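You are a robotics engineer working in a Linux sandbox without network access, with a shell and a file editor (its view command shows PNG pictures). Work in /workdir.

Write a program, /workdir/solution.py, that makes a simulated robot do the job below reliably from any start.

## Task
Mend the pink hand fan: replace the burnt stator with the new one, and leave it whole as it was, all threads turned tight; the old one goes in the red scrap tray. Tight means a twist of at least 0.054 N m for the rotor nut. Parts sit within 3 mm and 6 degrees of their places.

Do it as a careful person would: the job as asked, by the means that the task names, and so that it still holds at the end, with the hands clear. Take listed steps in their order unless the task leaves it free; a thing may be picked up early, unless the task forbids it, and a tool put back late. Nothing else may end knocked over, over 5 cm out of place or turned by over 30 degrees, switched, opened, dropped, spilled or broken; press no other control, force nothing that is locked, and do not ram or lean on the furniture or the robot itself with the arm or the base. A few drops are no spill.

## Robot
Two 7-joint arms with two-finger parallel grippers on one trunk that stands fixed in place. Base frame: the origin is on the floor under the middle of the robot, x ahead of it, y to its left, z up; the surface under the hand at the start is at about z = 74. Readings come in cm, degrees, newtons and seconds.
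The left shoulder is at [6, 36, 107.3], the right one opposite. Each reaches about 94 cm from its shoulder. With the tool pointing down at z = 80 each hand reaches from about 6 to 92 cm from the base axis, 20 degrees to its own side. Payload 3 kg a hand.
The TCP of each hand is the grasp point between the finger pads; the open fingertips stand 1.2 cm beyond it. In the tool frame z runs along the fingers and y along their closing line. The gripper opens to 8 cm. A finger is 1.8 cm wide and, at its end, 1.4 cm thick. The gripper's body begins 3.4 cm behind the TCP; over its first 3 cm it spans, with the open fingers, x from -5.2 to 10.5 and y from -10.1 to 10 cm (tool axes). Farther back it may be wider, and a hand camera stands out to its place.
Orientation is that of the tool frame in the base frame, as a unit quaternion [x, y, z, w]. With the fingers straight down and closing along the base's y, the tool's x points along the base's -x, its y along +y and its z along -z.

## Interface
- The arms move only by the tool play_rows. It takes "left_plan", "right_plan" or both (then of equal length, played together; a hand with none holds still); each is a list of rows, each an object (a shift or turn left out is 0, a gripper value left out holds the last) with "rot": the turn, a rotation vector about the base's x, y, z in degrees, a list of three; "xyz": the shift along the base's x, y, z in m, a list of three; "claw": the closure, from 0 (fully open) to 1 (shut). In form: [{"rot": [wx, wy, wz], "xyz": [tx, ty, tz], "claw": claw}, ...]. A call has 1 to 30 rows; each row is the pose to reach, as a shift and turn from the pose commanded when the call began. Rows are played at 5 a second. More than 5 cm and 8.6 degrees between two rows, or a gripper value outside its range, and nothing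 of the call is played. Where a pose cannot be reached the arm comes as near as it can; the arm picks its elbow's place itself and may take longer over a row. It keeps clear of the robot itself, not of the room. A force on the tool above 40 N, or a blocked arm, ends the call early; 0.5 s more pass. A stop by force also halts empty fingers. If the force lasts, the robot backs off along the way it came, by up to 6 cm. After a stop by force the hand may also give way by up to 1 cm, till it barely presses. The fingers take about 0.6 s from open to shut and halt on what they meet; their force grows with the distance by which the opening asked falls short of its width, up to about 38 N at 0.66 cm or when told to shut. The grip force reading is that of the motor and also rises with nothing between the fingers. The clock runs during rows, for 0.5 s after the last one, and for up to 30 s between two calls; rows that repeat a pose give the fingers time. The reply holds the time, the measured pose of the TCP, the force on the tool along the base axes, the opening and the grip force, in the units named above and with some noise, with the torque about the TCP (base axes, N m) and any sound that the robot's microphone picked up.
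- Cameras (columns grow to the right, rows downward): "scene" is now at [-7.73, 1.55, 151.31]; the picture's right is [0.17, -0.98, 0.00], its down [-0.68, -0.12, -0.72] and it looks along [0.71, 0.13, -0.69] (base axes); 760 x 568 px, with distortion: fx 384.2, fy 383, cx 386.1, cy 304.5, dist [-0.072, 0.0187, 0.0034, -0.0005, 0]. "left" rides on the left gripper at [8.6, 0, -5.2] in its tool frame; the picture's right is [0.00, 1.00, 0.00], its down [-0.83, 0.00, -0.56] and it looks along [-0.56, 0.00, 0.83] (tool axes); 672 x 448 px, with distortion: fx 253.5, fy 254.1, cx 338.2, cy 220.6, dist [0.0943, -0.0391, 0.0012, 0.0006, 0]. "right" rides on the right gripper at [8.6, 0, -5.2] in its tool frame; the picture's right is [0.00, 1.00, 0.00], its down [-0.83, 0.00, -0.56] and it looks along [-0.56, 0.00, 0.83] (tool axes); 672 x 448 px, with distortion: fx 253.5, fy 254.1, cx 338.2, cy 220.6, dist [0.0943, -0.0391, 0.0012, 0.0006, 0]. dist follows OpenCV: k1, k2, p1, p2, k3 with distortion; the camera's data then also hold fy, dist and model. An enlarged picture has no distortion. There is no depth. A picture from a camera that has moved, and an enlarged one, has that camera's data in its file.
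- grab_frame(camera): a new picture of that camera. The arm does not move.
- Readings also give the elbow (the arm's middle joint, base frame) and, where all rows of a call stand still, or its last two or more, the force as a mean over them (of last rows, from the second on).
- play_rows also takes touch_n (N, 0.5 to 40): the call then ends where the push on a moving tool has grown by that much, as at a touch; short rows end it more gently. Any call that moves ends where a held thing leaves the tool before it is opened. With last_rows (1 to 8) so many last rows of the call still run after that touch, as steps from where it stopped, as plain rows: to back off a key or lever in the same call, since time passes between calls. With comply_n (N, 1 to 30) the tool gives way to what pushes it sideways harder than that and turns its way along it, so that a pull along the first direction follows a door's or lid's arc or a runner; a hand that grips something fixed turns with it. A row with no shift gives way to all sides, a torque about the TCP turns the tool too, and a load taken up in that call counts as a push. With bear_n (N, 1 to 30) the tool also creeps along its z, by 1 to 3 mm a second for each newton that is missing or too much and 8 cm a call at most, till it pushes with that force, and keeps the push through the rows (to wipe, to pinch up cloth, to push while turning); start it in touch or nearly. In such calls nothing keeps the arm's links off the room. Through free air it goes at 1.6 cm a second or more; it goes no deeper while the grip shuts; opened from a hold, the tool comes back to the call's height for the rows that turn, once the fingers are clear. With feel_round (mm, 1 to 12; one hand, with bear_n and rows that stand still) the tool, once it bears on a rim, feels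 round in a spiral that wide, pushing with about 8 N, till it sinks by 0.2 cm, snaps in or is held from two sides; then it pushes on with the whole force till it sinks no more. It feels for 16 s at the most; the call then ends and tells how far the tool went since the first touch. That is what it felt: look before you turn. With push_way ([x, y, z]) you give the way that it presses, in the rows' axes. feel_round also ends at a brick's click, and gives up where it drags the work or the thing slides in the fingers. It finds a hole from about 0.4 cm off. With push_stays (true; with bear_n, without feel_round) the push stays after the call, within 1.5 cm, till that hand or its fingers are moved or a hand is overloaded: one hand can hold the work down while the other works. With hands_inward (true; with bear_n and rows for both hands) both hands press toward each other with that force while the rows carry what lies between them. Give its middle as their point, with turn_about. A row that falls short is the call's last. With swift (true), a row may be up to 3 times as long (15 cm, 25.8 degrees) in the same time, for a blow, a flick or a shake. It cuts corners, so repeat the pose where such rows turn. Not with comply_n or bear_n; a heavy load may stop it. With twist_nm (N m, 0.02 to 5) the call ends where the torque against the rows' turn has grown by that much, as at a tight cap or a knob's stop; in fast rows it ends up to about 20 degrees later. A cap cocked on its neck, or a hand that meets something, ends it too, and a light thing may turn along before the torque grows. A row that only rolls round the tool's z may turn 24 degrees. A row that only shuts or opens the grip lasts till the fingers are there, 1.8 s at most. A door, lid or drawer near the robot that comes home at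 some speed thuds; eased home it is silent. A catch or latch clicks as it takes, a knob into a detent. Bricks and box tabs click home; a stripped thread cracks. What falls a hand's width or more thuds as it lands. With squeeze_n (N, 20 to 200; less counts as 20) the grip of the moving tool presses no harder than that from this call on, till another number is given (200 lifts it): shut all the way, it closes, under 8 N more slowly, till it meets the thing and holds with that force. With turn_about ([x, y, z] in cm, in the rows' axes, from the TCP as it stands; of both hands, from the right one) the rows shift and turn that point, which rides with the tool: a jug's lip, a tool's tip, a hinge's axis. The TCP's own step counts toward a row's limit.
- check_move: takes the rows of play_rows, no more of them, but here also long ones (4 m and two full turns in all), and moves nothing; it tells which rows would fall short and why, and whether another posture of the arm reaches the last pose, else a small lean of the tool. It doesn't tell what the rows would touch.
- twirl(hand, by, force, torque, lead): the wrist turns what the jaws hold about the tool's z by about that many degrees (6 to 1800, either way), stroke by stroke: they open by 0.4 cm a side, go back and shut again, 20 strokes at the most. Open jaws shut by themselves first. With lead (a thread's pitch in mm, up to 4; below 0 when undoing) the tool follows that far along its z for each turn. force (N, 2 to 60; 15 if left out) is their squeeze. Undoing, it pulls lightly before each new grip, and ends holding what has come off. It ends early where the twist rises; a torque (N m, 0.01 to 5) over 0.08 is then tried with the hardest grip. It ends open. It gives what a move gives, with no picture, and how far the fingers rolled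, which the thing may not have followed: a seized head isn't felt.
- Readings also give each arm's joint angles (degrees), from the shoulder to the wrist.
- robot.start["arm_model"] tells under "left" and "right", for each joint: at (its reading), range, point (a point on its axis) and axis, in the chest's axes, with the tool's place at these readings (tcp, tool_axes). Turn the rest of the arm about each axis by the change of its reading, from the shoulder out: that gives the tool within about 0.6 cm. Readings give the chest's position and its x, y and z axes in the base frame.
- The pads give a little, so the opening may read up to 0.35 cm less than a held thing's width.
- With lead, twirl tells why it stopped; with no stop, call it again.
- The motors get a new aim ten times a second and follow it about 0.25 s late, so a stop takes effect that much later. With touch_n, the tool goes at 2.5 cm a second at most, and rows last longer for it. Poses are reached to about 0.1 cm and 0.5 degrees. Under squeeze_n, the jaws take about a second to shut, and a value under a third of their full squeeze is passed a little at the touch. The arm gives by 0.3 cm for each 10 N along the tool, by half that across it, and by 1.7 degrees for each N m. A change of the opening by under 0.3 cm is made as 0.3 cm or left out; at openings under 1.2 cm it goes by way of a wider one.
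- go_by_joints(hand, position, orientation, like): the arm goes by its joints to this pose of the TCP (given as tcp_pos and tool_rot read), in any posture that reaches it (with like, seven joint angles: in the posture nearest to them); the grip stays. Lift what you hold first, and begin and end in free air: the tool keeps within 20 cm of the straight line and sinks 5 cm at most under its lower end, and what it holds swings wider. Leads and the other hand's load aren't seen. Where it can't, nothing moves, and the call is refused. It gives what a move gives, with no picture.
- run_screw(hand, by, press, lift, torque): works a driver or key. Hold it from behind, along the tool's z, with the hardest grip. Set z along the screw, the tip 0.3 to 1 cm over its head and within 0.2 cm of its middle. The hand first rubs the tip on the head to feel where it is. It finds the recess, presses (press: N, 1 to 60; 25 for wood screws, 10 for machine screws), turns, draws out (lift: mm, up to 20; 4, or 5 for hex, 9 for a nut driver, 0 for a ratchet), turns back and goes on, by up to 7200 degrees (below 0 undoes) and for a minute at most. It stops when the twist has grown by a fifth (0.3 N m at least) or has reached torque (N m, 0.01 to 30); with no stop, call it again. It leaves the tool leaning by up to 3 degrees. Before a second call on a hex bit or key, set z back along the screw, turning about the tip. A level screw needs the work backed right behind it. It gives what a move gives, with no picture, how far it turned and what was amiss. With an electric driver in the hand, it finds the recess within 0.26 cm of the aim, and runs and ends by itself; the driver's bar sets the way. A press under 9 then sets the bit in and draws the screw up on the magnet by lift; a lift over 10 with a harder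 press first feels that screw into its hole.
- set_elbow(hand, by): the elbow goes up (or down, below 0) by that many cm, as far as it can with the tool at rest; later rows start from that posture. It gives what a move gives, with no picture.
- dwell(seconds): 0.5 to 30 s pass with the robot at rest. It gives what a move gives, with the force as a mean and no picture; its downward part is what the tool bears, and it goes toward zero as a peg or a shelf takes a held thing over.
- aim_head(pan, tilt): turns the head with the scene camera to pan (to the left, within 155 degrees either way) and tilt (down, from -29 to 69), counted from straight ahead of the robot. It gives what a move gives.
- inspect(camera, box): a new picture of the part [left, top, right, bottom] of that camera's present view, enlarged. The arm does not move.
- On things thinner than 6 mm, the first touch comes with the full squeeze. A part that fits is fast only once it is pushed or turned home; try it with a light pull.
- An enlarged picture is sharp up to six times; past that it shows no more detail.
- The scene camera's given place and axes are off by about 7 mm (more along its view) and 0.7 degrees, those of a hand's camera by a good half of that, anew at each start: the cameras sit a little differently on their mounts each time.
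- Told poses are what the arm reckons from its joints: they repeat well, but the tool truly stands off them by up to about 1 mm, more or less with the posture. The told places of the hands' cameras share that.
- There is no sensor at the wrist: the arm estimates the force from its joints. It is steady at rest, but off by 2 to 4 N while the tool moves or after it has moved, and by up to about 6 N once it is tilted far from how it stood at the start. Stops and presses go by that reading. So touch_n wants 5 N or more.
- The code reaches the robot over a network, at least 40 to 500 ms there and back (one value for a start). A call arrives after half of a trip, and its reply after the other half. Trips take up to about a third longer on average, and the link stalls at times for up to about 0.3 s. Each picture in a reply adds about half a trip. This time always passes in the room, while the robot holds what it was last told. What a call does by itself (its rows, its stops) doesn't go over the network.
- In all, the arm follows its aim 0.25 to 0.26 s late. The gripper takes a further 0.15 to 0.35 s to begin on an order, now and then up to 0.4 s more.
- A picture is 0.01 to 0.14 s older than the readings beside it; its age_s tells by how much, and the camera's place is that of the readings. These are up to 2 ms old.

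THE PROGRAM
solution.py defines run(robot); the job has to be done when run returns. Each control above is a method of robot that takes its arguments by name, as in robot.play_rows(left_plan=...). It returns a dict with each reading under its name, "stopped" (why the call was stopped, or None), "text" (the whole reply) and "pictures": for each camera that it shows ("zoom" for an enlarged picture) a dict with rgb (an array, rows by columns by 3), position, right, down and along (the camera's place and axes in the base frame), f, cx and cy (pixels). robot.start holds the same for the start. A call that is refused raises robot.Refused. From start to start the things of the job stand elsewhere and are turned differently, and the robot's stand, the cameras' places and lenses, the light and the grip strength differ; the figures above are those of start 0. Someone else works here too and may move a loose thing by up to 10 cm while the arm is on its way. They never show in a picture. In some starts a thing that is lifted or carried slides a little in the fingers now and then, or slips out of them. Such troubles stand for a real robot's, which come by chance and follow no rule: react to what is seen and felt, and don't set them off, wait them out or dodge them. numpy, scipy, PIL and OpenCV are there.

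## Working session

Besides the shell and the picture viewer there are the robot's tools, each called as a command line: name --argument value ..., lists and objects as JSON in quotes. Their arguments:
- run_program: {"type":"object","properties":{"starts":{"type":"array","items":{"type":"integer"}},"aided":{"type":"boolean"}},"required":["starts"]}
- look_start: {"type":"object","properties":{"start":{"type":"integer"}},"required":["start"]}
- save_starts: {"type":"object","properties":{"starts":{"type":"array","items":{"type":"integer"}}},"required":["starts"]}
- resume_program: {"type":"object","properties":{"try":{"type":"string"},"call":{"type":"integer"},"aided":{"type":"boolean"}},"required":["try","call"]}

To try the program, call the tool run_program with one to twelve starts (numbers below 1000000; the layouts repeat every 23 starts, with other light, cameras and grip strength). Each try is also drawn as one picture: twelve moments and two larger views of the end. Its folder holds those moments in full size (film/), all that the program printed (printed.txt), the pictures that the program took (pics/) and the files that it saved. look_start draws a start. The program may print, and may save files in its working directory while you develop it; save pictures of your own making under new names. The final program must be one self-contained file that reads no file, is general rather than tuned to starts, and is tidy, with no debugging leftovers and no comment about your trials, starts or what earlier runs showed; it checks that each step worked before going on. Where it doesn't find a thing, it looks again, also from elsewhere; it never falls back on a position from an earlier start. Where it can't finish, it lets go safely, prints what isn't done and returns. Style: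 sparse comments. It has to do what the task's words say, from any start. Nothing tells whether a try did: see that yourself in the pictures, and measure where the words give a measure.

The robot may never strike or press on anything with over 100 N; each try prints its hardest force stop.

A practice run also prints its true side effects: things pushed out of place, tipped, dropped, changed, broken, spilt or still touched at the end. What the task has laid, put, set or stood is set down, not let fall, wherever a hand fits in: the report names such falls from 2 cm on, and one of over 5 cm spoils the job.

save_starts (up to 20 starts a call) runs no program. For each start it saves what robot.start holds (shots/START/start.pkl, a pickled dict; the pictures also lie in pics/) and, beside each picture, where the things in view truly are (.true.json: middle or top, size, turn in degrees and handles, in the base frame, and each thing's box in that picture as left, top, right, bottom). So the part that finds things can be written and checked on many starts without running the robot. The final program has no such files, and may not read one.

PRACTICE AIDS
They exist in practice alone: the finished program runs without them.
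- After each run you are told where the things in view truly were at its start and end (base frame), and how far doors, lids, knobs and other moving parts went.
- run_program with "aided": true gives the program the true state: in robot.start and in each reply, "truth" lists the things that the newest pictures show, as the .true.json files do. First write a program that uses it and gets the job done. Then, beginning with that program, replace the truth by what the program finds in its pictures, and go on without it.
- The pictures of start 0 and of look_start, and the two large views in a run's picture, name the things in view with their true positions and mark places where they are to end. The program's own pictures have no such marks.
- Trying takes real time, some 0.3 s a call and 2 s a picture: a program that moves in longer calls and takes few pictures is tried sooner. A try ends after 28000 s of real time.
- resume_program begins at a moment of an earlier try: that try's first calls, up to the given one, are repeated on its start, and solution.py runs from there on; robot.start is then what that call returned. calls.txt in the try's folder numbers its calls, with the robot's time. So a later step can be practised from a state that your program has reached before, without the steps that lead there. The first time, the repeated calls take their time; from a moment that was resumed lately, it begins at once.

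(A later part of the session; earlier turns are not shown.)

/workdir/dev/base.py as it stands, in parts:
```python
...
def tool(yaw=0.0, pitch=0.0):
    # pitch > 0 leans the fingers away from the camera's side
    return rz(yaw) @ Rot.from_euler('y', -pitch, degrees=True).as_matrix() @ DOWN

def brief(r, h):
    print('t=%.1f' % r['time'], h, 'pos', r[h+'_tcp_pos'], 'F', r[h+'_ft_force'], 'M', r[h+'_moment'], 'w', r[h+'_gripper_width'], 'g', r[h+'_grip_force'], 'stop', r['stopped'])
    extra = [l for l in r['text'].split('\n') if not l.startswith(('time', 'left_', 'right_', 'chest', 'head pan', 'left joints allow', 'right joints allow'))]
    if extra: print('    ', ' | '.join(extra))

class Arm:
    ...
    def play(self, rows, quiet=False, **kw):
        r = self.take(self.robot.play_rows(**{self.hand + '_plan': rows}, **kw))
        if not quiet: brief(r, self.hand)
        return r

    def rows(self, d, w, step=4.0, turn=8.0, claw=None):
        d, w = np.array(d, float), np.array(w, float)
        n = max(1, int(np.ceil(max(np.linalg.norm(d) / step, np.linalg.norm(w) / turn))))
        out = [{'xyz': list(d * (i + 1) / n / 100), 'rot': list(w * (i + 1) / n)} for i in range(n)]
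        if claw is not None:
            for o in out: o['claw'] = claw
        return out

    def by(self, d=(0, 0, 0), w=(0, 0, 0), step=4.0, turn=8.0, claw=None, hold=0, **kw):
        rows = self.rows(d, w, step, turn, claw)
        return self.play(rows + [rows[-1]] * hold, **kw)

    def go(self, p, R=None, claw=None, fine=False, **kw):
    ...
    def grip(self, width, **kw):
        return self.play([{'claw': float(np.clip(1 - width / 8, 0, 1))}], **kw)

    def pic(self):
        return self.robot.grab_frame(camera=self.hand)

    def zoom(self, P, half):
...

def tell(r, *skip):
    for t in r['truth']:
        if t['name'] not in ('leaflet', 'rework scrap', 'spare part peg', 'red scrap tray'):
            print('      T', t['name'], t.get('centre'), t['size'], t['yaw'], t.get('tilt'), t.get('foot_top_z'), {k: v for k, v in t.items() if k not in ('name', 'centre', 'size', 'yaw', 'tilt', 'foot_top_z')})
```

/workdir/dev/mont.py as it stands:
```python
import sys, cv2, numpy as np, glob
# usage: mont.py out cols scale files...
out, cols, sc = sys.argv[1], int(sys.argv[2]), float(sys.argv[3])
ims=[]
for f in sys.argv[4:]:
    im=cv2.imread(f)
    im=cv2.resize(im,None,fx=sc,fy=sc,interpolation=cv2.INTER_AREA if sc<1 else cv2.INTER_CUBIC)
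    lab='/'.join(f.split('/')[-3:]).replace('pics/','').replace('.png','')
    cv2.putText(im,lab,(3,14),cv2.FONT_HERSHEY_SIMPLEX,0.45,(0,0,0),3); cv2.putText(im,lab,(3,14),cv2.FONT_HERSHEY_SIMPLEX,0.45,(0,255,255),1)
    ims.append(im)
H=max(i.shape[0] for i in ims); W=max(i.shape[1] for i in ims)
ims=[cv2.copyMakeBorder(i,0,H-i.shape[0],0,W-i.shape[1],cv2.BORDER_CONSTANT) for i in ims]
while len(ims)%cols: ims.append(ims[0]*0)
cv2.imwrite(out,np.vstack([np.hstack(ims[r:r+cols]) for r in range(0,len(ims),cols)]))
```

```bash
cd /workdir && head -50 runs/005_start0/printed.txt | grep -v "new stator\|white rotor" | cut -c1-170; python3 dev/mont.py view/a.png 3 0.8 $(ls runs/005_start0/pics/*.png | grep -v 000_)
```

```text
t=1.8 right pos [49.97, -30.03, 107.02] F [0.1, -2.3, -1.1] M [0.28, -0.15, 0.17] w 8.0 g 0.1 stop None
t=5.2 left pos [73.98, 16.15, 88.7] F [0.2, -0.8, 0.6] M [0.08, -0.08, -0.06] w 8.0 g 0.1 stop None
t=7.7 left pos [74.02, 16.05, 88.58] F [1.1, -0.3, 1.2] M [0.05, 0.18, 0.05] w 0.0 g 29.0 stop None
t=9.1 left pos [74.02, 16.06, 88.58] F [1.1, -0.3, 1.2] M [0.05, 0.18, 0.04] w 4.49 g 0.2 stop None
t=10.1 left pos [73.95, 15.96, 83.58] F [0.7, 0.0, 2.5] M [0.01, 0.15, 0.02] w 4.49 g 0.0 stop None
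t=11.3 left pos [74.01, 16.03, 81.12] F [0.9, -0.8, 1.6] M [0.01, 0.1, 0.04] w 4.49 g 0.0 stop None
t=12.7 left pos [74.01, 16.05, 81.11] F [1.2, -0.7, 1.5] M [0.01, 0.13, 0.04] w 3.0 g 37.6 stop None
      T front guard [74.0, 16.1, 79.6] [9.2, 9.2, 2.0] -89.0 0 [78.6, 80.6] {}
      T pink hand fan [69.8, 16.0, 77.2] [9.2, 17.5, 4.8] -89.0 0 [74.8, 79.6] {}
t=14.1 left pos [74.01, 16.05, 81.16] F [1.1, -0.7, 0.1] M [-0.01, 0.07, 0.04] w 3.0 g 37.7 stop None
      T front guard [74.0, 16.1, 79.7] [9.2, 9.2, 2.0] -89.0 0 [78.7, 80.7] {}
      T pink hand fan [69.9, 16.1, 77.2] [9.2, 17.5, 4.8] -89.0 0 [74.8, 79.7] {}
t=15.3 left pos [74.01, 16.05, 81.3] F [0.4, -0.6, -0.2] M [-0.04, 0.07, -0.02] w 3.0 g 38.2 stop None
      T front guard [74.0, 16.1, 79.8] [9.2, 9.2, 2.0] -89.0 0 [78.8, 80.8] {}
      T pink hand fan [69.9, 16.1, 77.4] [9.2, 17.5, 4.8] -89.0 0 [74.9, 79.8] {}
t=16.5 left pos [74.03, 16.05, 81.4] F [0.5, -0.7, -0.6] M [-0.02, 0.08, -0.06] w 3.0 g 37.9 stop None
      T front guard [74.0, 16.1, 79.9] [9.2, 9.2, 2.0] -89.0 0 [78.9, 80.9] {}
      T pink hand fan [69.9, 16.1, 77.5] [9.2, 17.5, 4.8] -89.0 0 [75.0, 79.9] {}
t=17.8 left pos [74.04, 16.04, 81.5] F [0.5, -0.8, -0.7] M [0.02, 0.06, -0.1] w 3.0 g 38.1 stop None
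      T front guard [74.0, 16.1, 80.0] [9.2, 9.2, 2.0] -89.0 0 [79.0, 81.0] {}
      T pink hand fan [69.9, 16.1, 77.6] [9.2, 17.5, 4.8] -89.0 0 [75.1, 80.0] {}
t=19.0 left pos [74.04, 16.06, 81.67] F [0.8, -0.4, -1.0] M [-0.06, -0.01, 0.03] w 3.0 g 38.0 stop None
      T front guard [74.0, 16.1, 80.2] [9.2, 9.2, 2.0] -89.0 0 [79.2, 81.2] {}
      T pink hand fan [69.9, 16.1, 77.7] [9.2, 17.5, 4.8] -89.0 0 [75.3, 80.2] {}
t=20.3 left pos [74.05, 16.08, 81.72] F [0.9, -0.6, -0.9] M [-0.04, 0.08, 0.09] w 3.0 g 38.3 stop None
      T front guard [74.1, 16.1, 80.3] [9.2, 9.2, 2.0] -89.0 0 [79.2, 81.3] {}
      T pink hand fan [69.9, 16.1, 77.8] [9.2, 17.5, 4.8] -89.0 0 [75.3, 80.3] {}
t=21.6 left pos [74.07, 16.06, 81.89] F [0.8, -1.0, -1.0] M [0.05, 0.05, 0.07] w 3.0 g 38.1 stop None
      T front guard [74.1, 16.1, 80.4] [9.2, 9.2, 2.0] -89.0 0 [79.4, 81.4] {}
      T pink hand fan [69.9, 16.1, 77.9] [9.2, 17.5, 4.8] -89.0 0 [75.5, 80.4] {}
t=22.8 left pos [74.06, 16.08, 81.97] F [0.7, -1.1, -1.5] M [0.13, 0.08, 0.04] w 3.0 g 38.0 stop None
      T front guard [74.1, 16.1, 80.5] [9.2, 9.2, 2.0] -89.0 0 [79.5, 81.5] {}
```

View /workdir/view/a.png

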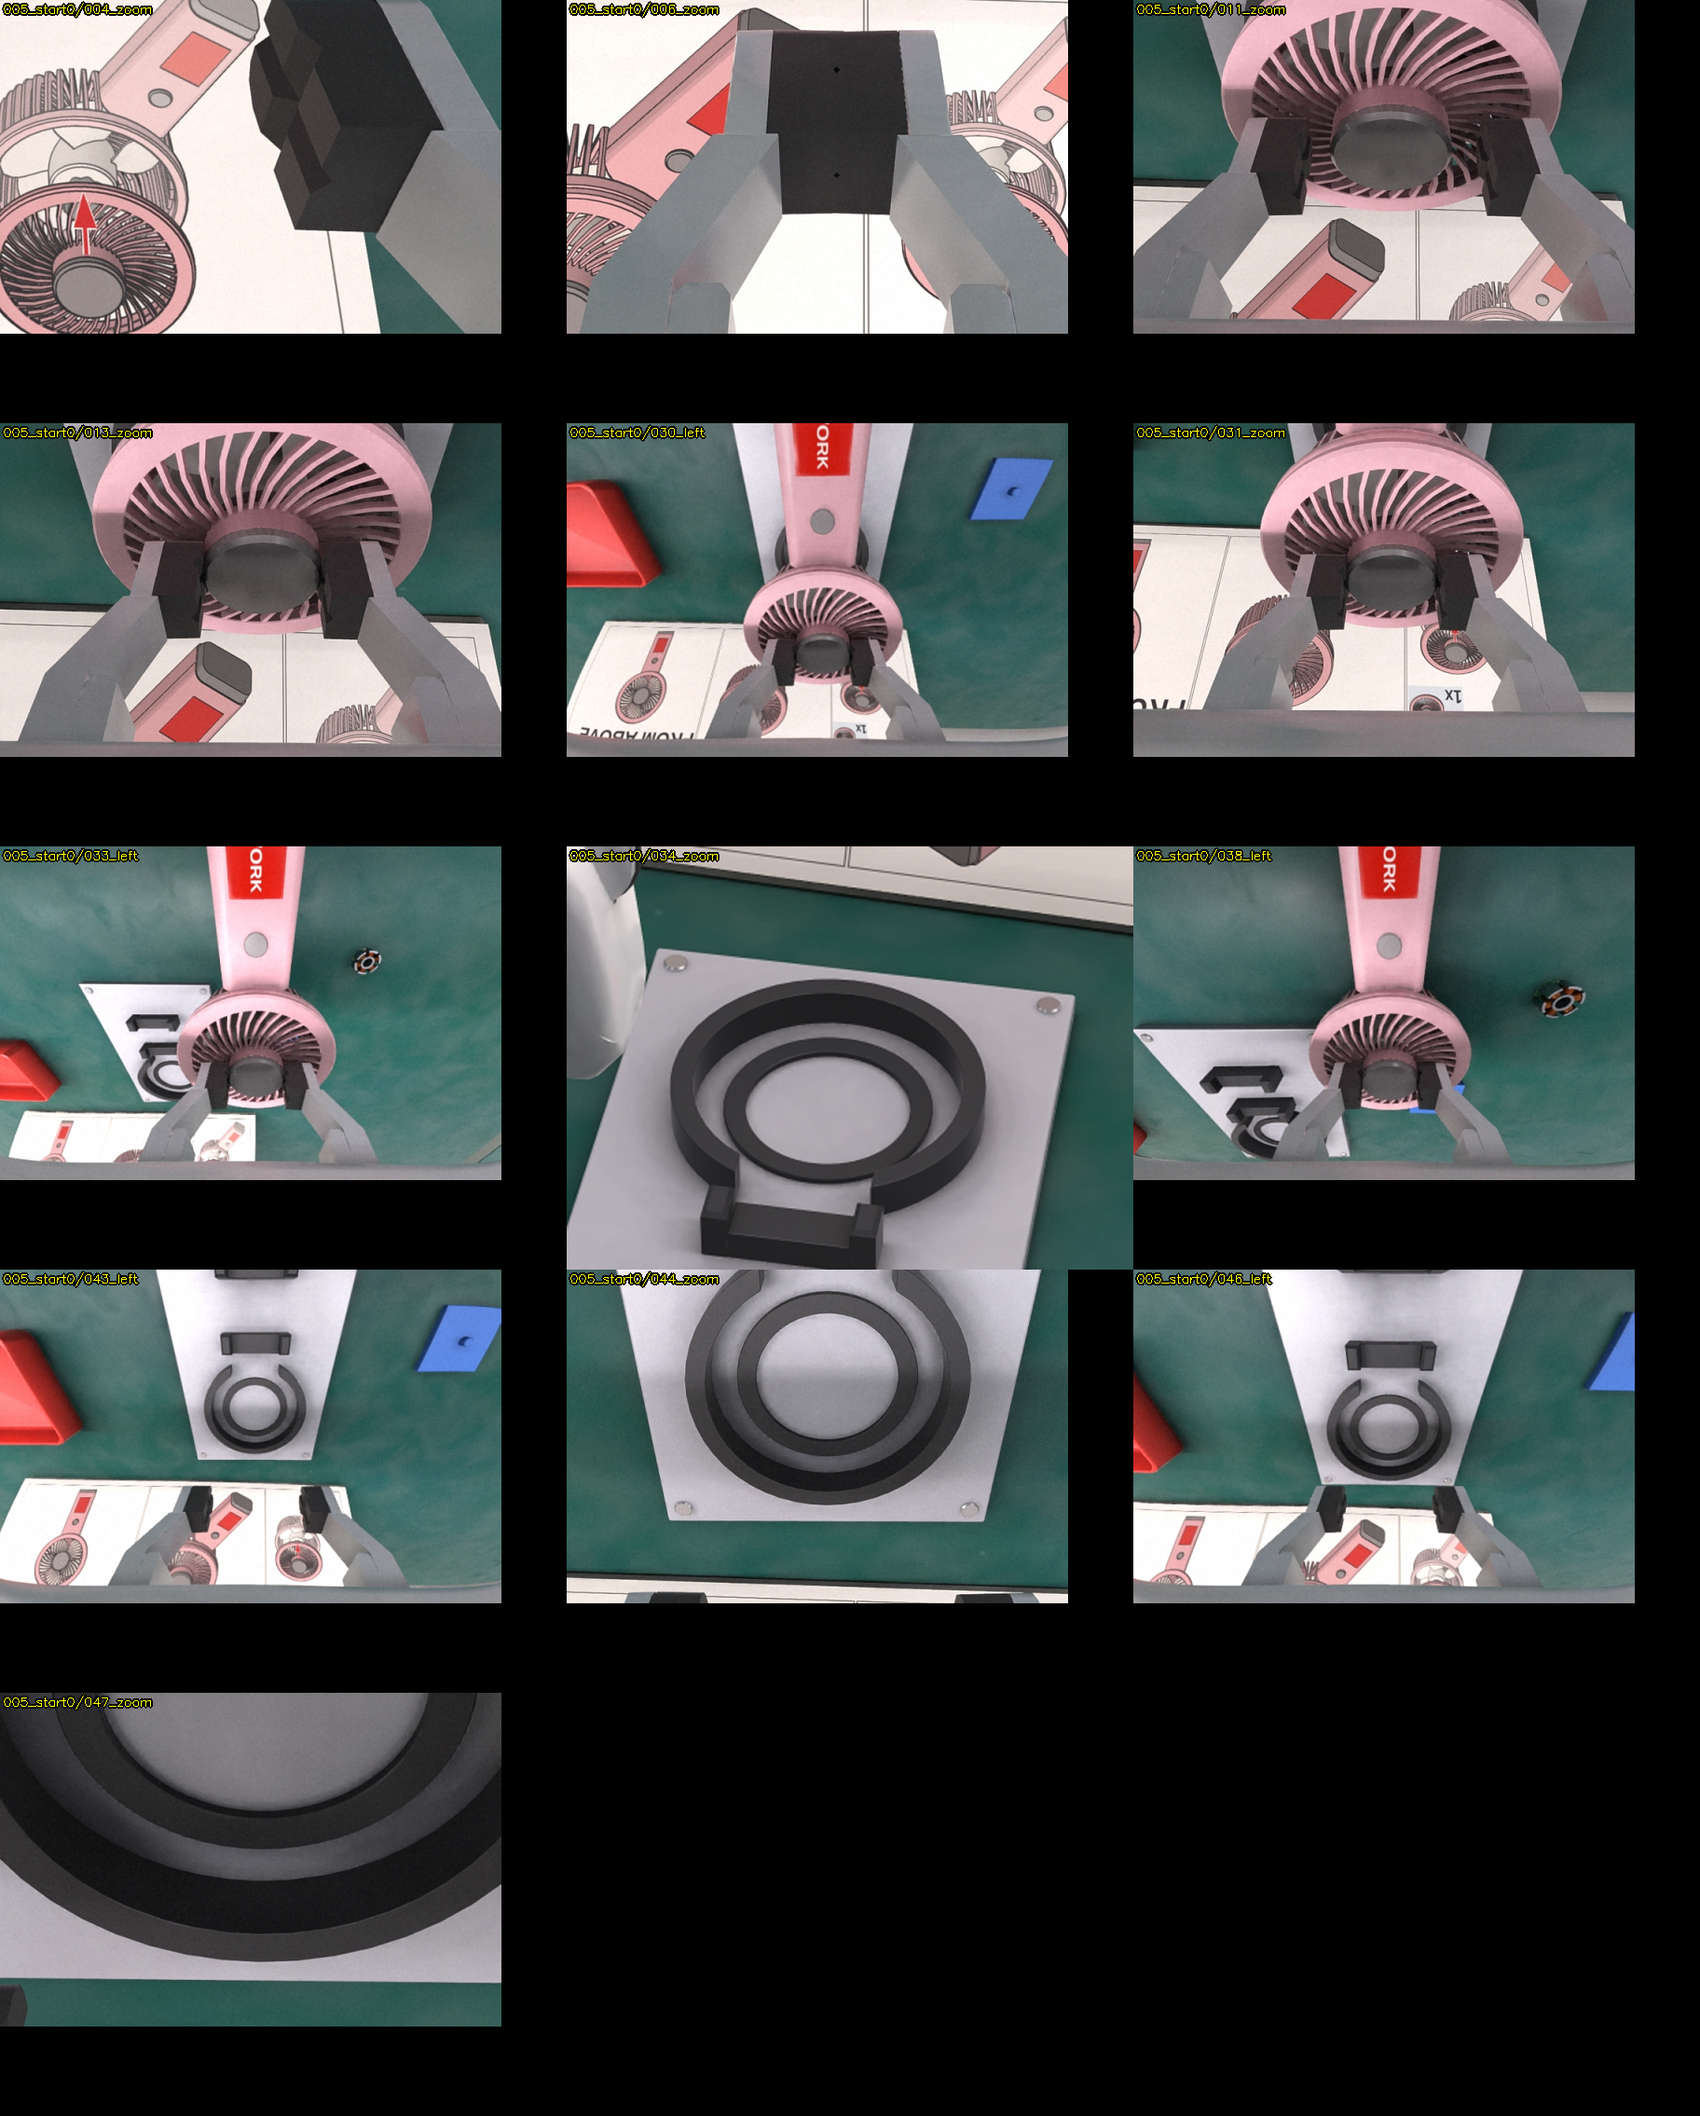

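```bash
cd /workdir && cat > dev/geo.py <<'EOF'
import json, numpy as np, cv2
class Pic:
    def __init__(s, path):
        s.im = cv2.imread(path + '.png'); d = json.load(open(path + '.json')); s.d = d
        s.c = np.array(d['position']); s.A = np.array([d['right'], d['down'], d['along']]).T
        s.K = np.array([[d['f'], 0, d['cx']], [0, d.get('fy', d['f']), d['cy']], [0, 0, 1]]); s.D = np.array(d.get('dist', [0]*5), float)
    def ray(s, uv):
        n = cv2.undistortPoints(np.array(uv, float).reshape(-1, 1, 2), s.K, s.D).reshape(-1, 2)
        return np.c_[n, np.ones(len(n))] @ s.A.T
    def at(s, uv, z):
        r = s.ray(uv); return s.c + r * ((z - s.c[2]) / r[:, 2:])
    def px(s, P):
        q = (np.array(P, float).reshape(-1, 3) - s.c) @ s.A
        return cv2.projectPoints(q, np.zeros(3), np.zeros(3), s.K, s.D)[0].reshape(-1, 2)
    def plan(s, c, z, half, n=700):
        g = (np.arange(n) - n / 2) * 2 * half / n
        X, Y = np.meshgrid(-g, -g, indexing='ij')
        uv = s.px(np.c_[X.ravel() + c[0], Y.ravel() + c[1], np.full(n * n, z)]).reshape(n, n, 2).astype(np.float32)
        im = cv2.remap(s.im, uv[..., 0], uv[..., 1], cv2.INTER_LINEAR)
        for k in range(-int(half), int(half) + 1):
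            p = int(round(n / 2 - k * n / 2 / half))
            cv2.line(im, (0, p), (8, p), (0, 255, 255), 1); cv2.putText(im, '%g' % (c[0] + k), (9, p + 4), 0, 0.35, (0, 255, 255), 1)
            cv2.line(im, (p, 0), (p, 8), (0, 255, 255), 1); cv2.putText(im, '%g' % (c[1] + k), (p - 6, 20), 0, 0.35, (0, 255, 255), 1)
        return im
def tri(*pairs):
    M = np.zeros((3, 3)); b = np.zeros(3)
    for p, uv in pairs:
        r = p.ray(uv)[0]; r /= np.linalg.norm(r); N = np.eye(3) - np.outer(r, r); M += N; b += N @ p.c
    return np.linalg.solve(M, b)
EOF
python3 -c "
import sys; sys.path.insert(0,'dev')
from geo import *
a=Pic('runs/004_start0/pics/017_left').plan([69,16],78.7,10,600)
b=Pic('runs/004_start0/pics/029_left').plan([69,16],78.7,10,600)
c=Pic('runs/005_start0/pics/043_left').plan([69,16],76.4,10,600)
d=Pic('runs/003_start0/pics/002_zoom').plan([69,16],78.7,10,600)
cv2.imwrite('view/a.png',np.vstack([np.hstack([a,b]),np.hstack([c,d])]))
"
```

```text
(no output)
```

View /workdir/view/a.png

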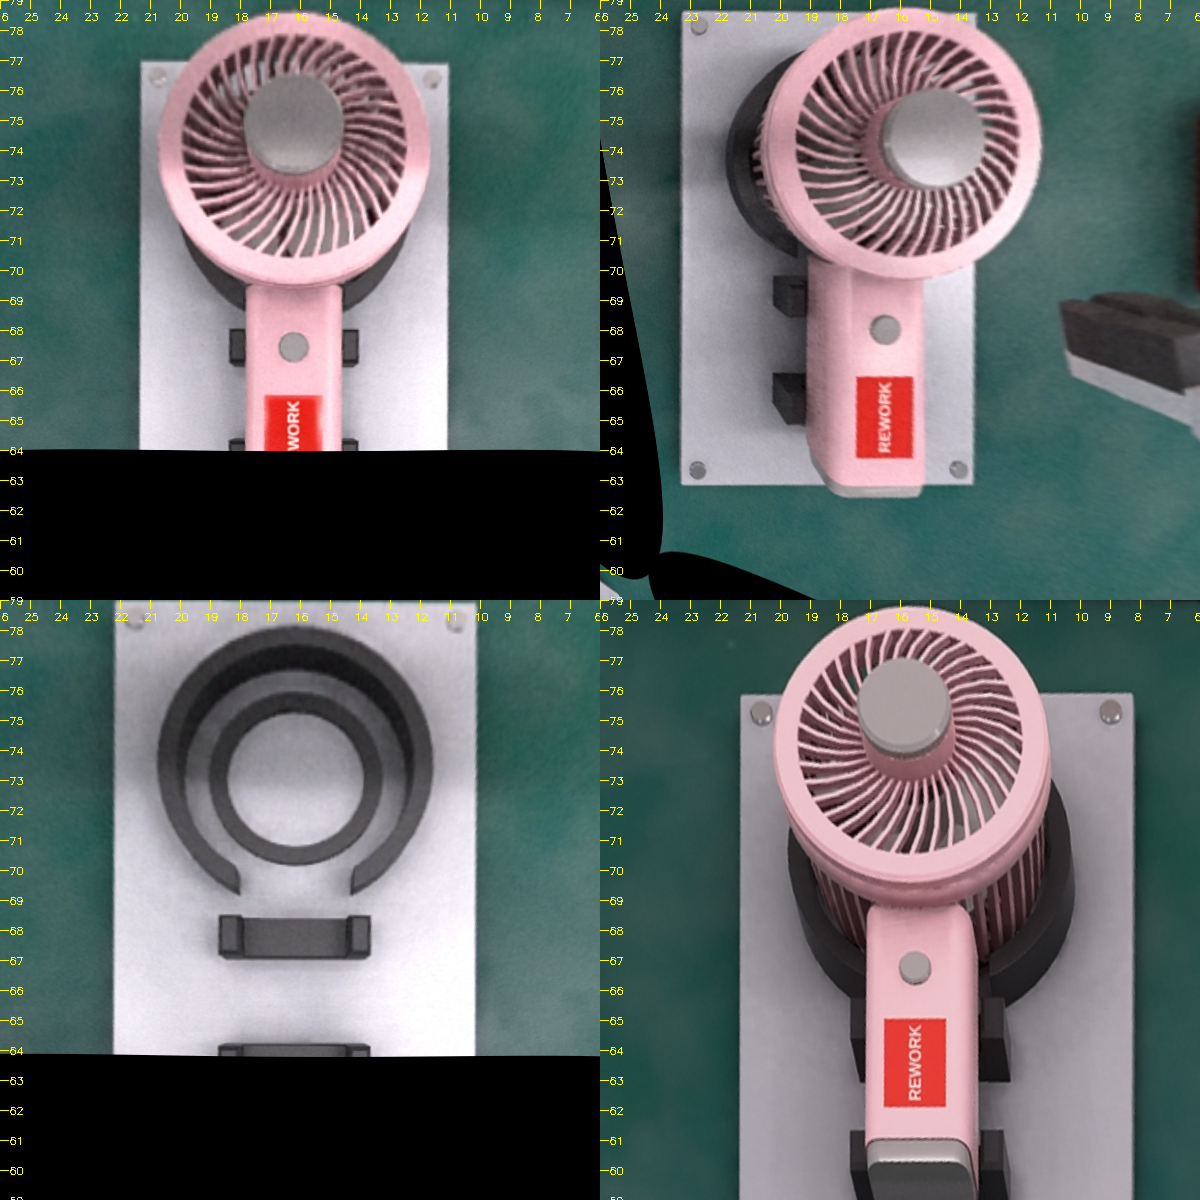

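```bash
cd /workdir && python3 - <<'EOF'
s=open('dev/base.py').read()
s=s.replace("'right joints allow'))]","'right joints allow', 'stops so far', 'stopped in'))]")
s=s.replace("""def tell(r, *skip):
    for t in r['truth']:
        if t['name'] not in ('leaflet', 'rework scrap', 'spare part peg', 'red scrap tray'):""","""def tell(r, *only):
    for t in r['truth']:
        if t['name'] not in ('leaflet', 'rework scrap', 'spare part peg', 'red scrap tray') and (not only or any(o in t['name'] for o in only)):""")
s=s.replace("""        return self.play(rows + [rows[-1]] * hold, **kw)""","""        assert len(rows) + hold <= 30, len(rows)
        return self.play(rows + [rows[-1]] * hold, **kw)""")
open('dev/base.py','w').write(s)
EOF
cat > dev/e3.py <<'EOF'
def run(robot):
    L, R = Arm(robot, 'left'), Arm(robot, 'right')
    G = np.array([74, 16, 80.6])
    L.go([70, 36, 100], tool(90))
    L.go([70, 36, 95], tool(179))
    print(L.r['text'])
    R.go([60, 10, 90], tool(0, 30), claw=1)
    R.go([65.2, 16, 81], tool(0, 30))
    R.pic()
    robot.inspect(camera='scene', box=[310, 240, 470, 360])
    R.by([0, 0, -2.5], step=0.25, touch_n=5)
    R.play([{}] * 10, bear_n=22, push_way=[0, 0, -1], push_stays=True)
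    L.go(G + [0, 0, 8], tool(180), claw=0.4)
    L.go(G + [0, 0, 0.45], tool(180), step=1)
    L.zoom(G, 6)
    robot.inspect(camera='scene', box=[310, 240, 470, 360])
    L.grip(0)
    for i in range(12):
        r = L.by([0, 0, 0.12], hold=2)
        brief(r, 'right')
        tell(r, 'guard', 'fan')
    L.zoom(G, 6)
    robot.inspect(camera='scene', box=[310, 240, 470, 360])
EOF
cat dev/base.py dev/e3.py > solution.py
```

```text
(no output)
```

run_program --starts '[0]' --aided true

```text
start 0: the program ran to its end; ended at 33 s after 27 calls; force stops 0; side effects: none; picture: runs/006_start0/film.png
truly, at the start (base frame, cm): new stator middle [55.9, 39.3, 74.6], turned -10.0 degrees; white rotor middle [74.2, 16.0, 77.8], turned -90.0 degrees; front guard middle [74.0, 16.0, 79.6], turned -90.0 degrees; rework scrap top [72.0, -9.0, 74.4], turned -90.0 degrees; red scrap tray middle [72.0, -9.0, 75.5], turned -90.0 degrees; spare part peg middle [68.0, 33.0, 74.6], turned -90.0 degrees; pink hand fan middle [69.9, 16.0, 77.2], turned -90.0 degrees
truly, at the end (base frame, cm): new stator middle [55.9, 39.3, 74.6], turned -10.0 degrees; white rotor middle [74.2, 16.0, 77.8], turned -90.0 degrees; front guard middle [74.0, 16.0, 79.6], turned -90.0 degrees; rework scrap top [72.0, -9.0, 74.4], turned -90.0 degrees; pink hand fan middle [69.9, 16.0, 77.2], turned -90.0 degrees; spare part peg middle [68.0, 33.0, 74.6], turned -90.0 degrees; red scrap tray middle [72.0, -9.0, 75.5], turned -90.0 degrees; leaflet middle [94.7, 7.0, 87.3], turned -92.0 degrees
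0.12, -0.1] w 0.0 g 29.9 stop None
t=25.7 right pos [59.33, 6.09, 88.91] F [0.5, -2.5, -1.2] M [0.13, -0.15, 0.36] w 0.0 g 29.6 stop None
      T front guard [74.0, 16.0, 79.6] [9.2, 9.2, 2.0] -90.0 0 [78.6, 80.6] {}
      T pink hand fan [69.9, 16.0, 77.2] [9.2, 17.5, 4.8] -90.0 0 [74.8, 79.6] {}
t=26.9 left pos [70.01, 35.82, 96.93] F [0.0, -1.2, -1.2] M [0.05, 0.09, -0.01] w 0.0 g 29.3 stop None
t=26.9 right pos [59.33, 6.09, 88.91] F [0.7, -2.5, -1.2] M [0.13, -0.13, 0.36] w 0.0 g 29.4 stop None
      T front guard [74.0, 16.0, 79.6] [9.2, 9.2, 2.0] -90.0 0 [78.6, 80.6] {}
      T pink hand fan [69.9, 16.0, 77.2] [9.2, 17.5, 4.8] -90.0 0 [74.8, 79.6] {}
t=28.1 left pos [70.01, 35.8, 97.09] F [0.3, -1.0, -0.8] M [0.01, 0.08, -0.05] w 0.0 g 29.6 stop None
t=28.1 right pos [59.33, 6.09, 88.91] F [0.5, -2.4, -1.2] M [0.13, -0.16, 0.36] w 0.0 g 28.9 stop None
      T front guard [74.0, 16.0, 79.6] [9.2, 9.2, 2.0] -90.0 0 [78.6, 80.6] {}
      T pink hand fan [69.9, 16.0, 77.2] [9.2, 17.5, 4.8] -90.0 0 [74.8, 79.6] {}
t=29.3 left pos [70.03, 35.81, 97.17] F [0.3, -1.2, -1.1] M [0.09, 0.13, -0.14] w 0.0 g 29.6 stop None
t=29.3 right pos [59.33, 6.09, 88.91] F [0.4, -2.5, -1.3] M [0.14, -0.16, 0.36] w 0.0 g 29.6 stop None
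      T front guard [74.0, 16.0, 79.6] [9.2, 9.2, 2.0] -90.0 0 [78.6, 80.6] {}
      T pink hand fan [69.9, 16.0, 77.2] [9.2, 17.5, 4.8] -90.0 0 [74.8, 79.6] {}
t=30.6 left pos [70.02, 35.8, 97.32] F [-0.1, -1.1, -1.2] M [0.04, 0.06, -0.09] w 0.0 g 29.8 stop None
t=30.6 right pos [59.33, 6.09, 88.91] F [0.5, -2.5, -1.2] M [0.15, -0.15, 0.37] w 0.0 g 29.3 stop None
      T front guard [74.0, 16.0, 79.6] [9.2, 9.2, 2.0] -90.0 0 [78.6, 80.6] {}
      T pink hand fan [69.9, 16.0, 77.2] [9.2, 17.5, 4.8] -90.0 0 [74.8, 79.6] {}
t=31.8 left pos [70.01, 35.79, 97.43] F [0.0, -0.6, -1.3] M [-0.03, 0.19, -0.17] w 0.0 g 29.5 stop None
t=31.8 right pos [59.33, 6.09, 88.91] F [0.6, -2.6, -1.3] M [0.15, -0.14, 0.36] w 0.0 g 29.5 stop None
      T front guard [74.0, 16.0, 79.6] [9.2, 9.2, 2.0] -90.0 0 [78.6, 80.6] {}
      T pink hand fan [69.9, 16.0, 77.2] [9.2, 17.5, 4.8] -90.0 0 [74.8, 79.6] {}
t=33.0 left pos [70.01, 35.8, 97.53] F [0.1, -0.3, -1.1] M [-0.1, 0.13, -0.24] w 0.0 g 29.8 stop None
t=33.0 right pos [59.33, 6.09, 88.91] F [0.6, -2.5, -1.2] M [0.14, -0.13, 0.36] w 0.0 g 29.4 stop None
      T front guard [74.0, 16.0, 79.6] [9.2, 9.2, 2.0] -90.0 0 [78.6, 80.6] {}
      T pink hand fan [69.9, 16.0, 77.2] [9.2, 17.5, 4.8] -90.0 0 [74.8, 79.6] {}
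```

```bash
cd /workdir && head -48 runs/006_start0/printed.txt | cut -c1-420;  python3 dev/mont.py view/a.png 2 0.7 runs/006_start0/film/03* runs/006_start0/film/11*
```

```text
t=3.0 left pos [70.0, 36.05, 99.96] F [-1.0, -0.9, 1.8] M [0.0, 0.0, 0.03] w 8.0 g 0.1 stop None
t=6.0 left pos [70.07, 35.93, 96.17] F [0.7, -0.7, 0.1] M [-0.09, 0.16, -0.03] w 8.0 g 0.1 stop None
     left hand out of reach, approached as far as the arm can: row 10 (row 10: joint 7 at its end (1 is at the shoulder); short by 0.3 cm and 6.0 degrees)
time: 6.0
left_tcp_pos: [70.07, 35.93, 96.17]
left_tool_rot: [0.982, -0.19, -0.001, -0.001]
left_ft_force: [0.7, -0.7, 0.1]
left_moment: [-0.09, 0.16, -0.03]
left_gripper_width: 8.0
left_grip_force: 0.1
left_joint angles: [60.2, 86.3, -99.0, 98.7, 84.8, 98.3, 118.9]
left_elbow: [28.69, 12.68, 110.59]
left hand out of reach, approached as far as the arm can: row 10 (row 10: joint 7 at its end (1 is at the shoulder); short by 0.3 cm and 6.0 degrees)
right_tcp_pos: [56.75, -10.46, 106.96]
right_tool_rot: [0.001, 1.0, 0.001, 0.001]
right_ft_force: [1.2, -2.9, -1.0]
right_moment: [0.55, 0.18, -0.01]
right_gripper_width: 8.0
right_grip_force: 0.1
right_joint angles: [22.3, 3.5, 4.5, 114.4, -0.3, 62.0, 27.1]
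right_elbow: [15.1, -31.58, 138.31]
left joints allow a turn about the tool's z of: [330.0, 0.0]
chest position: [-0.02, -0.0, 107.3]
chest axes: [[1.0, -0.0002, 0.0], [0.0002, 1.0, 0.0], [0.0, 0.0, 1.0]]
head pan, tilt: [10.1, 43.8]
t=8.4 right pos [59.39, 6.13, 93.24] F [-0.5, -1.8, -1.0] M [0.32, -0.33, 0.35] w 0.0 g 29.3 stop None
     right hand out of reach, approached as far as the arm can: row 6 (row 6: the arm would meet the other arm; short by 1.3 cm and 1.0 degrees)
t=9.3 right pos [59.4, 6.09, 93.22] F [-0.2, -1.8, -0.9] M [0.32, -0.31, 0.35] w 0.0 g 29.5 stop None
     right hand out of reach, approached as far as the arm can: row 1 (row 1: the arm would meet the other arm; short by 3.4 cm and 1.0 degrees)
t=12.9 right pos [59.38, 6.08, 90.71] F [0.1, -2.2, -1.5] M [0.17, -0.1, 0.3] w 0.0 g 28.6 stop None
t=14.3 right pos [59.35, 6.07, 90.41] F [2.7, -3.8, -1.2] M [0.32, 0.08, 0.46] w 0.0 g 29.7 stop None
     right hand out of reach, approached as far as the arm can: row 1 (row 1: the arm would meet the robot's body; short by 0.0 cm and 0.0 degrees)
t=15.7 left pos [70.03, 35.79, 96.17] F [-0.8, -0.1, 1.1] M [-0.09, -0.02, 0.0] w 4.8 g 0.0 stop None
     left hand out of reach, approached as far as the arm can: row 1 (row 1: joint 7 at its end (1 is at the shoulder); short by 3.4 cm and 4.0 degrees)
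t=16.5 left pos [70.03, 35.79, 96.17] F [-0.8, -0.1, 1.1] M [-0.1, -0.02, 0.0] w 4.8 g 0.2 stop None
     left hand out of reach, approached as far as the arm can: row 1 (row 1: joint 7 at its end (1 is at the shoulder); short by 1.0 cm and 1.0 degrees)
t=18.4 left pos [70.03, 35.79, 96.17] F [-0.9, -0.2, 1.1] M [-0.08, -0.03, 0.0] w 0.0 g 29.8 stop None
t=19.6 left pos [70.04, 35.81, 96.24] F [-0.9, -0.2, 0.4] M [0.0, 0.01, 0.01] w 0.0 g 30.0 stop None
t=19.6 right pos [59.33, 6.09, 88.91] F [0.6, -2.7, -1.2] M [0.14, -0.15, 0.37] w 0.0 g 29.8 stop None
      T front guard [74.0, 16.0, 79.6] [9.2, 9.2, 2.0] -90.0 0 [78.6, 80.6] {}
      T pink hand fan [69.9, 16.0, 77.2] [9.2, 17.5, 4.8] -90.0 0 [74.8, 79.6] {}
t=20.9 left pos [70.02, 35.79, 96.34] F [-0.2, -0.6, -0.2] M [0.03, 0.04, -0.01] w 0.0 g 29.6 stop None
t=20.9 right pos [59.33, 6.09, 88.91] F [0.6, -2.7, -1.3] M [0.15, -0.15, 0.37] w 0.0 g 29.8 stop None
      T front guard [74.0, 16.0, 79.6] [9.2, 9.2, 2.0] -90.0 0 [78.6, 80.6] {}
      T pink hand fan [69.9, 16.0, 77.2] [9.2, 17.5, 4.8] -90.0 0 [74.8, 79.6] {}
t=22.1 left pos [70.02, 35.8, 96.45] F [0.2, -0.9, -0.5] M [0.16, 0.09, -0.01] w 0.0 g 29.8 stop None
t=22.1 right pos [59.33, 6.09, 88.91] F [0.6, -2.7, -1.2] M [0.15, -0.15, 0.36] w 0.0 g 29.2 stop None
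      T front guard [74.0, 16.0, 79.6] [9.2, 9.2, 2.0] -90.0 0 [78.6, 80.6] {}
```

View /workdir/view/a.png

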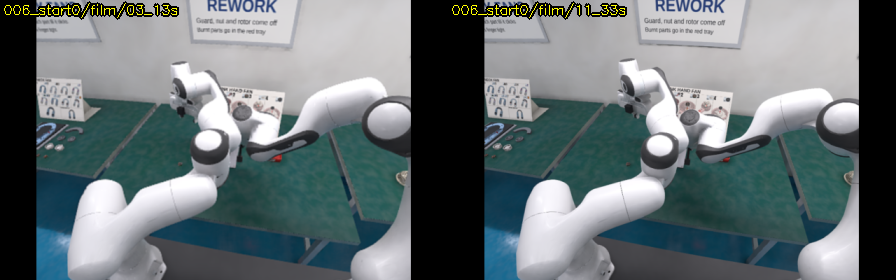

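```bash
cd /workdir && sed -i 's/tool(90))/tool(-90))/; s/tool(179)/tool(-179)/; s/tool(180)/tool(-180)/g; s/    print(L.r\[.text.\])//' dev/e3.py && cat dev/base.py dev/e3.py > solution.py
```

```text
(no output)
```

run_program --starts '[0]' --aided true

```text
start 0: the program ran to its end; ended at 36 s after 27 calls; force stops 1, the hardest at 40 N; side effects: none; picture: runs/007_start0/film.png
truly, at the start (base frame, cm): new stator middle [55.9, 39.3, 74.6], turned -10.0 degrees; white rotor middle [74.2, 16.0, 77.8], turned -90.0 degrees; front guard middle [74.0, 16.0, 79.6], turned -90.0 degrees; rework scrap top [72.0, -9.0, 74.4], turned -90.0 degrees; red scrap tray middle [72.0, -9.0, 75.5], turned -90.0 degrees; spare part peg middle [68.0, 33.0, 74.6], turned -90.0 degrees; pink hand fan middle [69.9, 16.0, 77.2], turned -90.0 degrees
truly, at the end (base frame, cm): new stator middle [55.9, 39.3, 74.6], turned -10.0 degrees; white rotor middle [74.2, 16.0, 77.8], turned -90.0 degrees; front guard middle [74.1, 16.0, 79.6], turned -90.0 degrees; rework scrap top [72.0, -9.0, 74.4], turned -90.0 degrees; pink hand fan middle [69.9, 16.0, 77.2], turned -90.0 degrees; spare part peg middle [68.0, 33.0, 74.6], turned -90.0 degrees; leaflet middle [94.7, 7.0, 87.3], turned -92.0 degrees; red scrap tray middle [72.0, -9.0, 75.5], turned -90.0 degrees
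 0.01] w 0.0 g 29.4 stop None
t=28.5 right pos [65.24, 16.06, 80.02] F [1.0, -1.4, -1.6] M [0.16, -0.07, 0.06] w 0.0 g 0.0 stop None
      T front guard [74.1, 16.0, 79.6] [9.2, 9.2, 2.0] -90.0 0 [78.6, 80.6] {}
      T pink hand fan [69.9, 16.0, 77.2] [9.2, 17.5, 4.8] -90.0 0 [74.8, 79.6] {}
t=29.7 left pos [74.03, 15.88, 82.67] F [0.0, -1.0, -0.8] M [0.21, 0.16, -0.05] w 0.0 g 28.9 stop None
t=29.7 right pos [65.24, 16.06, 80.02] F [1.0, -1.4, -1.4] M [0.17, -0.06, 0.06] w 0.0 g 0.0 stop None
      T front guard [74.1, 16.0, 79.6] [9.2, 9.2, 2.0] -90.0 0 [78.6, 80.6] {}
      T pink hand fan [69.9, 16.0, 77.2] [9.2, 17.5, 4.8] -90.0 0 [74.8, 79.6] {}
t=30.9 left pos [74.03, 15.88, 82.8] F [-0.2, -1.1, -1.3] M [0.21, 0.02, -0.08] w 0.0 g 29.5 stop None
t=30.9 right pos [65.24, 16.06, 80.02] F [0.9, -1.3, -1.5] M [0.15, -0.06, 0.05] w 0.0 g 0.1 stop None
      T front guard [74.1, 16.0, 79.6] [9.2, 9.2, 2.0] -90.0 0 [78.6, 80.6] {}
      T pink hand fan [69.9, 16.0, 77.2] [9.2, 17.5, 4.8] -90.0 0 [74.8, 79.6] {}
t=32.1 left pos [74.02, 15.88, 82.89] F [-0.2, -0.8, -1.3] M [0.12, -0.06, 0.0] w 0.0 g 29.3 stop None
t=32.1 right pos [65.24, 16.06, 80.02] F [0.9, -1.3, -1.4] M [0.15, -0.07, 0.04] w 0.0 g 0.0 stop None
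      T front guard [74.1, 16.0, 79.6] [9.2, 9.2, 2.0] -90.0 0 [78.6, 80.6] {}
      T pink hand fan [69.9, 16.0, 77.2] [9.2, 17.5, 4.8] -90.0 0 [74.8, 79.6] {}
t=33.4 left pos [74.03, 15.89, 83.02] F [-0.1, -0.8, -1.5] M [0.02, -0.01, -0.06] w 0.0 g 29.5 stop None
t=33.4 right pos [65.24, 16.06, 80.02] F [1.0, -1.4, -1.6] M [0.16, -0.06, 0.05] w 0.0 g 0.1 stop None
      T front guard [74.1, 16.0, 79.6] [9.2, 9.2, 2.0] -90.0 0 [78.6, 80.6] {}
      T pink hand fan [69.9, 16.0, 77.2] [9.2, 17.5, 4.8] -90.0 0 [74.8, 79.6] {}
t=34.6 left pos [74.03, 15.88, 83.14] F [-0.1, -1.2, -1.0] M [0.02, 0.04, -0.21] w 0.0 g 29.2 stop None
t=34.6 right pos [65.24, 16.06, 80.02] F [0.9, -1.4, -1.5] M [0.16, -0.06, 0.05] w 0.0 g 0.0 stop None
      T front guard [74.1, 16.0, 79.6] [9.2, 9.2, 2.0] -90.0 0 [78.6, 80.6] {}
      T pink hand fan [69.9, 16.0, 77.2] [9.2, 17.5, 4.8] -90.0 0 [74.8, 79.6] {}
t=35.8 left pos [74.02, 15.87, 83.26] F [-0.1, -1.0, -1.5] M [0.02, 0.01, -0.22] w 0.0 g 29.3 stop None
t=35.8 right pos [65.24, 16.06, 80.02] F [0.9, -1.5, -1.4] M [0.17, -0.07, 0.06] w 0.0 g 0.0 stop None
      T front guard [74.1, 16.0, 79.6] [9.2, 9.2, 2.0] -90.0 0 [78.6, 80.6] {}
      T pink hand fan [69.9, 16.0, 77.2] [9.2, 17.5, 4.8] -90.0 0 [74.8, 79.6] {}
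```

```bash
cd /workdir && D=$(ls -d runs/* | tail -1); head -36 $D/printed.txt | cut -c1-320;  python3 dev/mont.py view/a.png 3 0.7 $(ls $D/pics/*.png | grep -v 000_) $D/film/11*
```

```text
t=3.1 left pos [70.07, 35.96, 100.02] F [-0.7, -0.9, 1.7] M [0.04, -0.01, 0.09] w 8.0 g 0.1 stop None
t=6.1 left pos [69.93, 36.07, 94.95] F [0.7, -0.6, 1.4] M [-0.02, 0.09, -0.07] w 8.0 g 0.1 stop None
t=8.3 right pos [59.97, 10.02, 90.03] F [0.2, -1.9, -1.2] M [0.41, -0.27, 0.38] w 0.0 g 29.6 stop None
t=9.7 right pos [65.15, 16.01, 81.01] F [1.2, -1.0, 0.4] M [0.08, 0.02, 0.11] w 0.0 g 29.5 stop None
t=12.2 right pos [65.23, 16.06, 80.02] F [0.5, -1.8, -2.5] M [0.18, -0.18, 0.15] w 0.0 g 29.7 stop stopped in row 7 (right hand): the force on the tool changed by as much as was asked; the commanded pose now lies on the row's line, as far along as the tool got
t=14.8 right pos [65.27, 16.09, 80.0] F [-4.5, -7.6, 21.3] M [0.05, -0.11, 0.16] w 0.0 g 29.5 stop None
t=16.6 left pos [73.93, 16.04, 88.61] F [0.4, -0.1, 0.8] M [0.01, 0.16, -0.04] w 4.8 g 0.0 stop None
t=19.4 left pos [74.0, 15.73, 81.68] F [0.1, -1.2, -0.7] M [0.04, 0.22, -0.1] w 4.8 g 0.1 stop stopped in row 8 (right hand): the force on the tool passed its limit at 40 N (the readings are from after the stop); the commanded pose is now the measured one
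     the left forearm leant on something, up to 18 N
t=21.2 left pos [74.06, 15.9, 81.89] F [1.0, -1.2, 1.2] M [0.07, 0.06, 0.09] w 0.0 g 30.0 stop stopped in row 1 (left hand): the held thing left the tool; the commanded pose is now the measured one
t=22.4 left pos [74.06, 15.88, 81.97] F [0.7, -1.3, -0.1] M [0.06, 0.11, 0.08] w 0.0 g 29.5 stop None
t=22.4 right pos [65.24, 16.06, 80.02] F [0.9, -1.5, -1.3] M [0.16, -0.06, 0.05] w 0.0 g 0.1 stop None
      T front guard [74.1, 16.0, 79.6] [9.2, 9.2, 2.0] -90.0 0 [78.6, 80.6] {}
      T pink hand fan [69.9, 16.0, 77.2] [9.2, 17.5, 4.8] -90.0 0 [74.8, 79.6] {}
t=23.6 left pos [74.05, 15.89, 82.06] F [0.7, -1.0, -0.4] M [0.11, 0.2, -0.03] w 0.0 g 29.7 stop None
t=23.6 right pos [65.24, 16.06, 80.02] F [0.9, -1.3, -1.5] M [0.14, -0.08, 0.05] w 0.0 g 0.0 stop None
      T front guard [74.1, 16.0, 79.6] [9.2, 9.2, 2.0] -90.0 0 [78.6, 80.6] {}
      T pink hand fan [69.9, 16.0, 77.2] [9.2, 17.5, 4.8] -90.0 0 [74.8, 79.6] {}
t=24.9 left pos [74.05, 15.87, 82.2] F [0.5, -0.9, -0.3] M [0.1, 0.16, -0.1] w 0.0 g 29.3 stop None
t=24.9 right pos [65.24, 16.06, 80.02] F [1.0, -1.4, -1.6] M [0.15, -0.07, 0.05] w 0.0 g 0.0 stop None
      T front guard [74.1, 16.0, 79.6] [9.2, 9.2, 2.0] -90.0 0 [78.6, 80.6] {}
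      T pink hand fan [69.9, 16.0, 77.2] [9.2, 17.5, 4.8] -90.0 0 [74.8, 79.6] {}
t=26.1 left pos [74.04, 15.91, 82.32] F [-0.2, -0.8, -0.3] M [0.08, 0.03, 0.0] w 0.0 g 29.6 stop None
t=26.1 right pos [65.23, 16.06, 80.02] F [1.0, -1.4, -1.3] M [0.14, -0.06, 0.05] w 0.0 g 0.1 stop None
      T front guard [74.1, 16.0, 79.6] [9.2, 9.2, 2.0] -90.0 0 [78.6, 80.6] {}
      T pink hand fan [69.9, 16.0, 77.2] [9.2, 17.5, 4.8] -90.0 0 [74.8, 79.6] {}
t=27.3 left pos [74.03, 15.89, 82.39] F [-0.2, -1.4, -0.2] M [0.1, 0.11, 0.05] w 0.0 g 29.6 stop None
t=27.3 right pos [65.24, 16.06, 80.02] F [0.9, -1.2, -1.5] M [0.14, -0.08, 0.04] w 0.0 g 0.1 stop None
      T front guard [74.1, 16.0, 79.6] [9.2, 9.2, 2.0] -90.0 0 [78.6, 80.6] {}
      T pink hand fan [69.9, 16.0, 77.2] [9.2, 17.5, 4.8] -90.0 0 [74.8, 79.6] {}
t=28.5 left pos [74.04, 15.87, 82.55] F [-0.3, -1.3, -0.4] M [0.14, 0.08, 0.01] w 0.0 g 29.4 stop None
t=28.5 right pos [65.24, 16.06, 80.02] F [1.0, -1.4, -1.6] M [0.16, -0.07, 0.06] w 0.0 g 0.0 stop None
      T front guard [74.1, 16.0, 79.6] [9.2, 9.2, 2.0] -90.0 0 [78.6, 80.6] {}
      T pink hand fan [69.9, 16.0, 77.2] [9.2, 17.5, 4.8] -90.0 0 [74.8, 79.6] {}
t=29.7 left pos [74.03, 15.88, 82.67] F [0.0, -1.0, -0.8] M [0.21, 0.16, -0.05] w 0.0 g 28.9 stop None
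t=29.7 right pos [65.24, 16.06, 80.02] F [1.0, -1.4, -1.4] M [0.17, -0.06, 0.06] w 0.0 g 0.0 stop None
```

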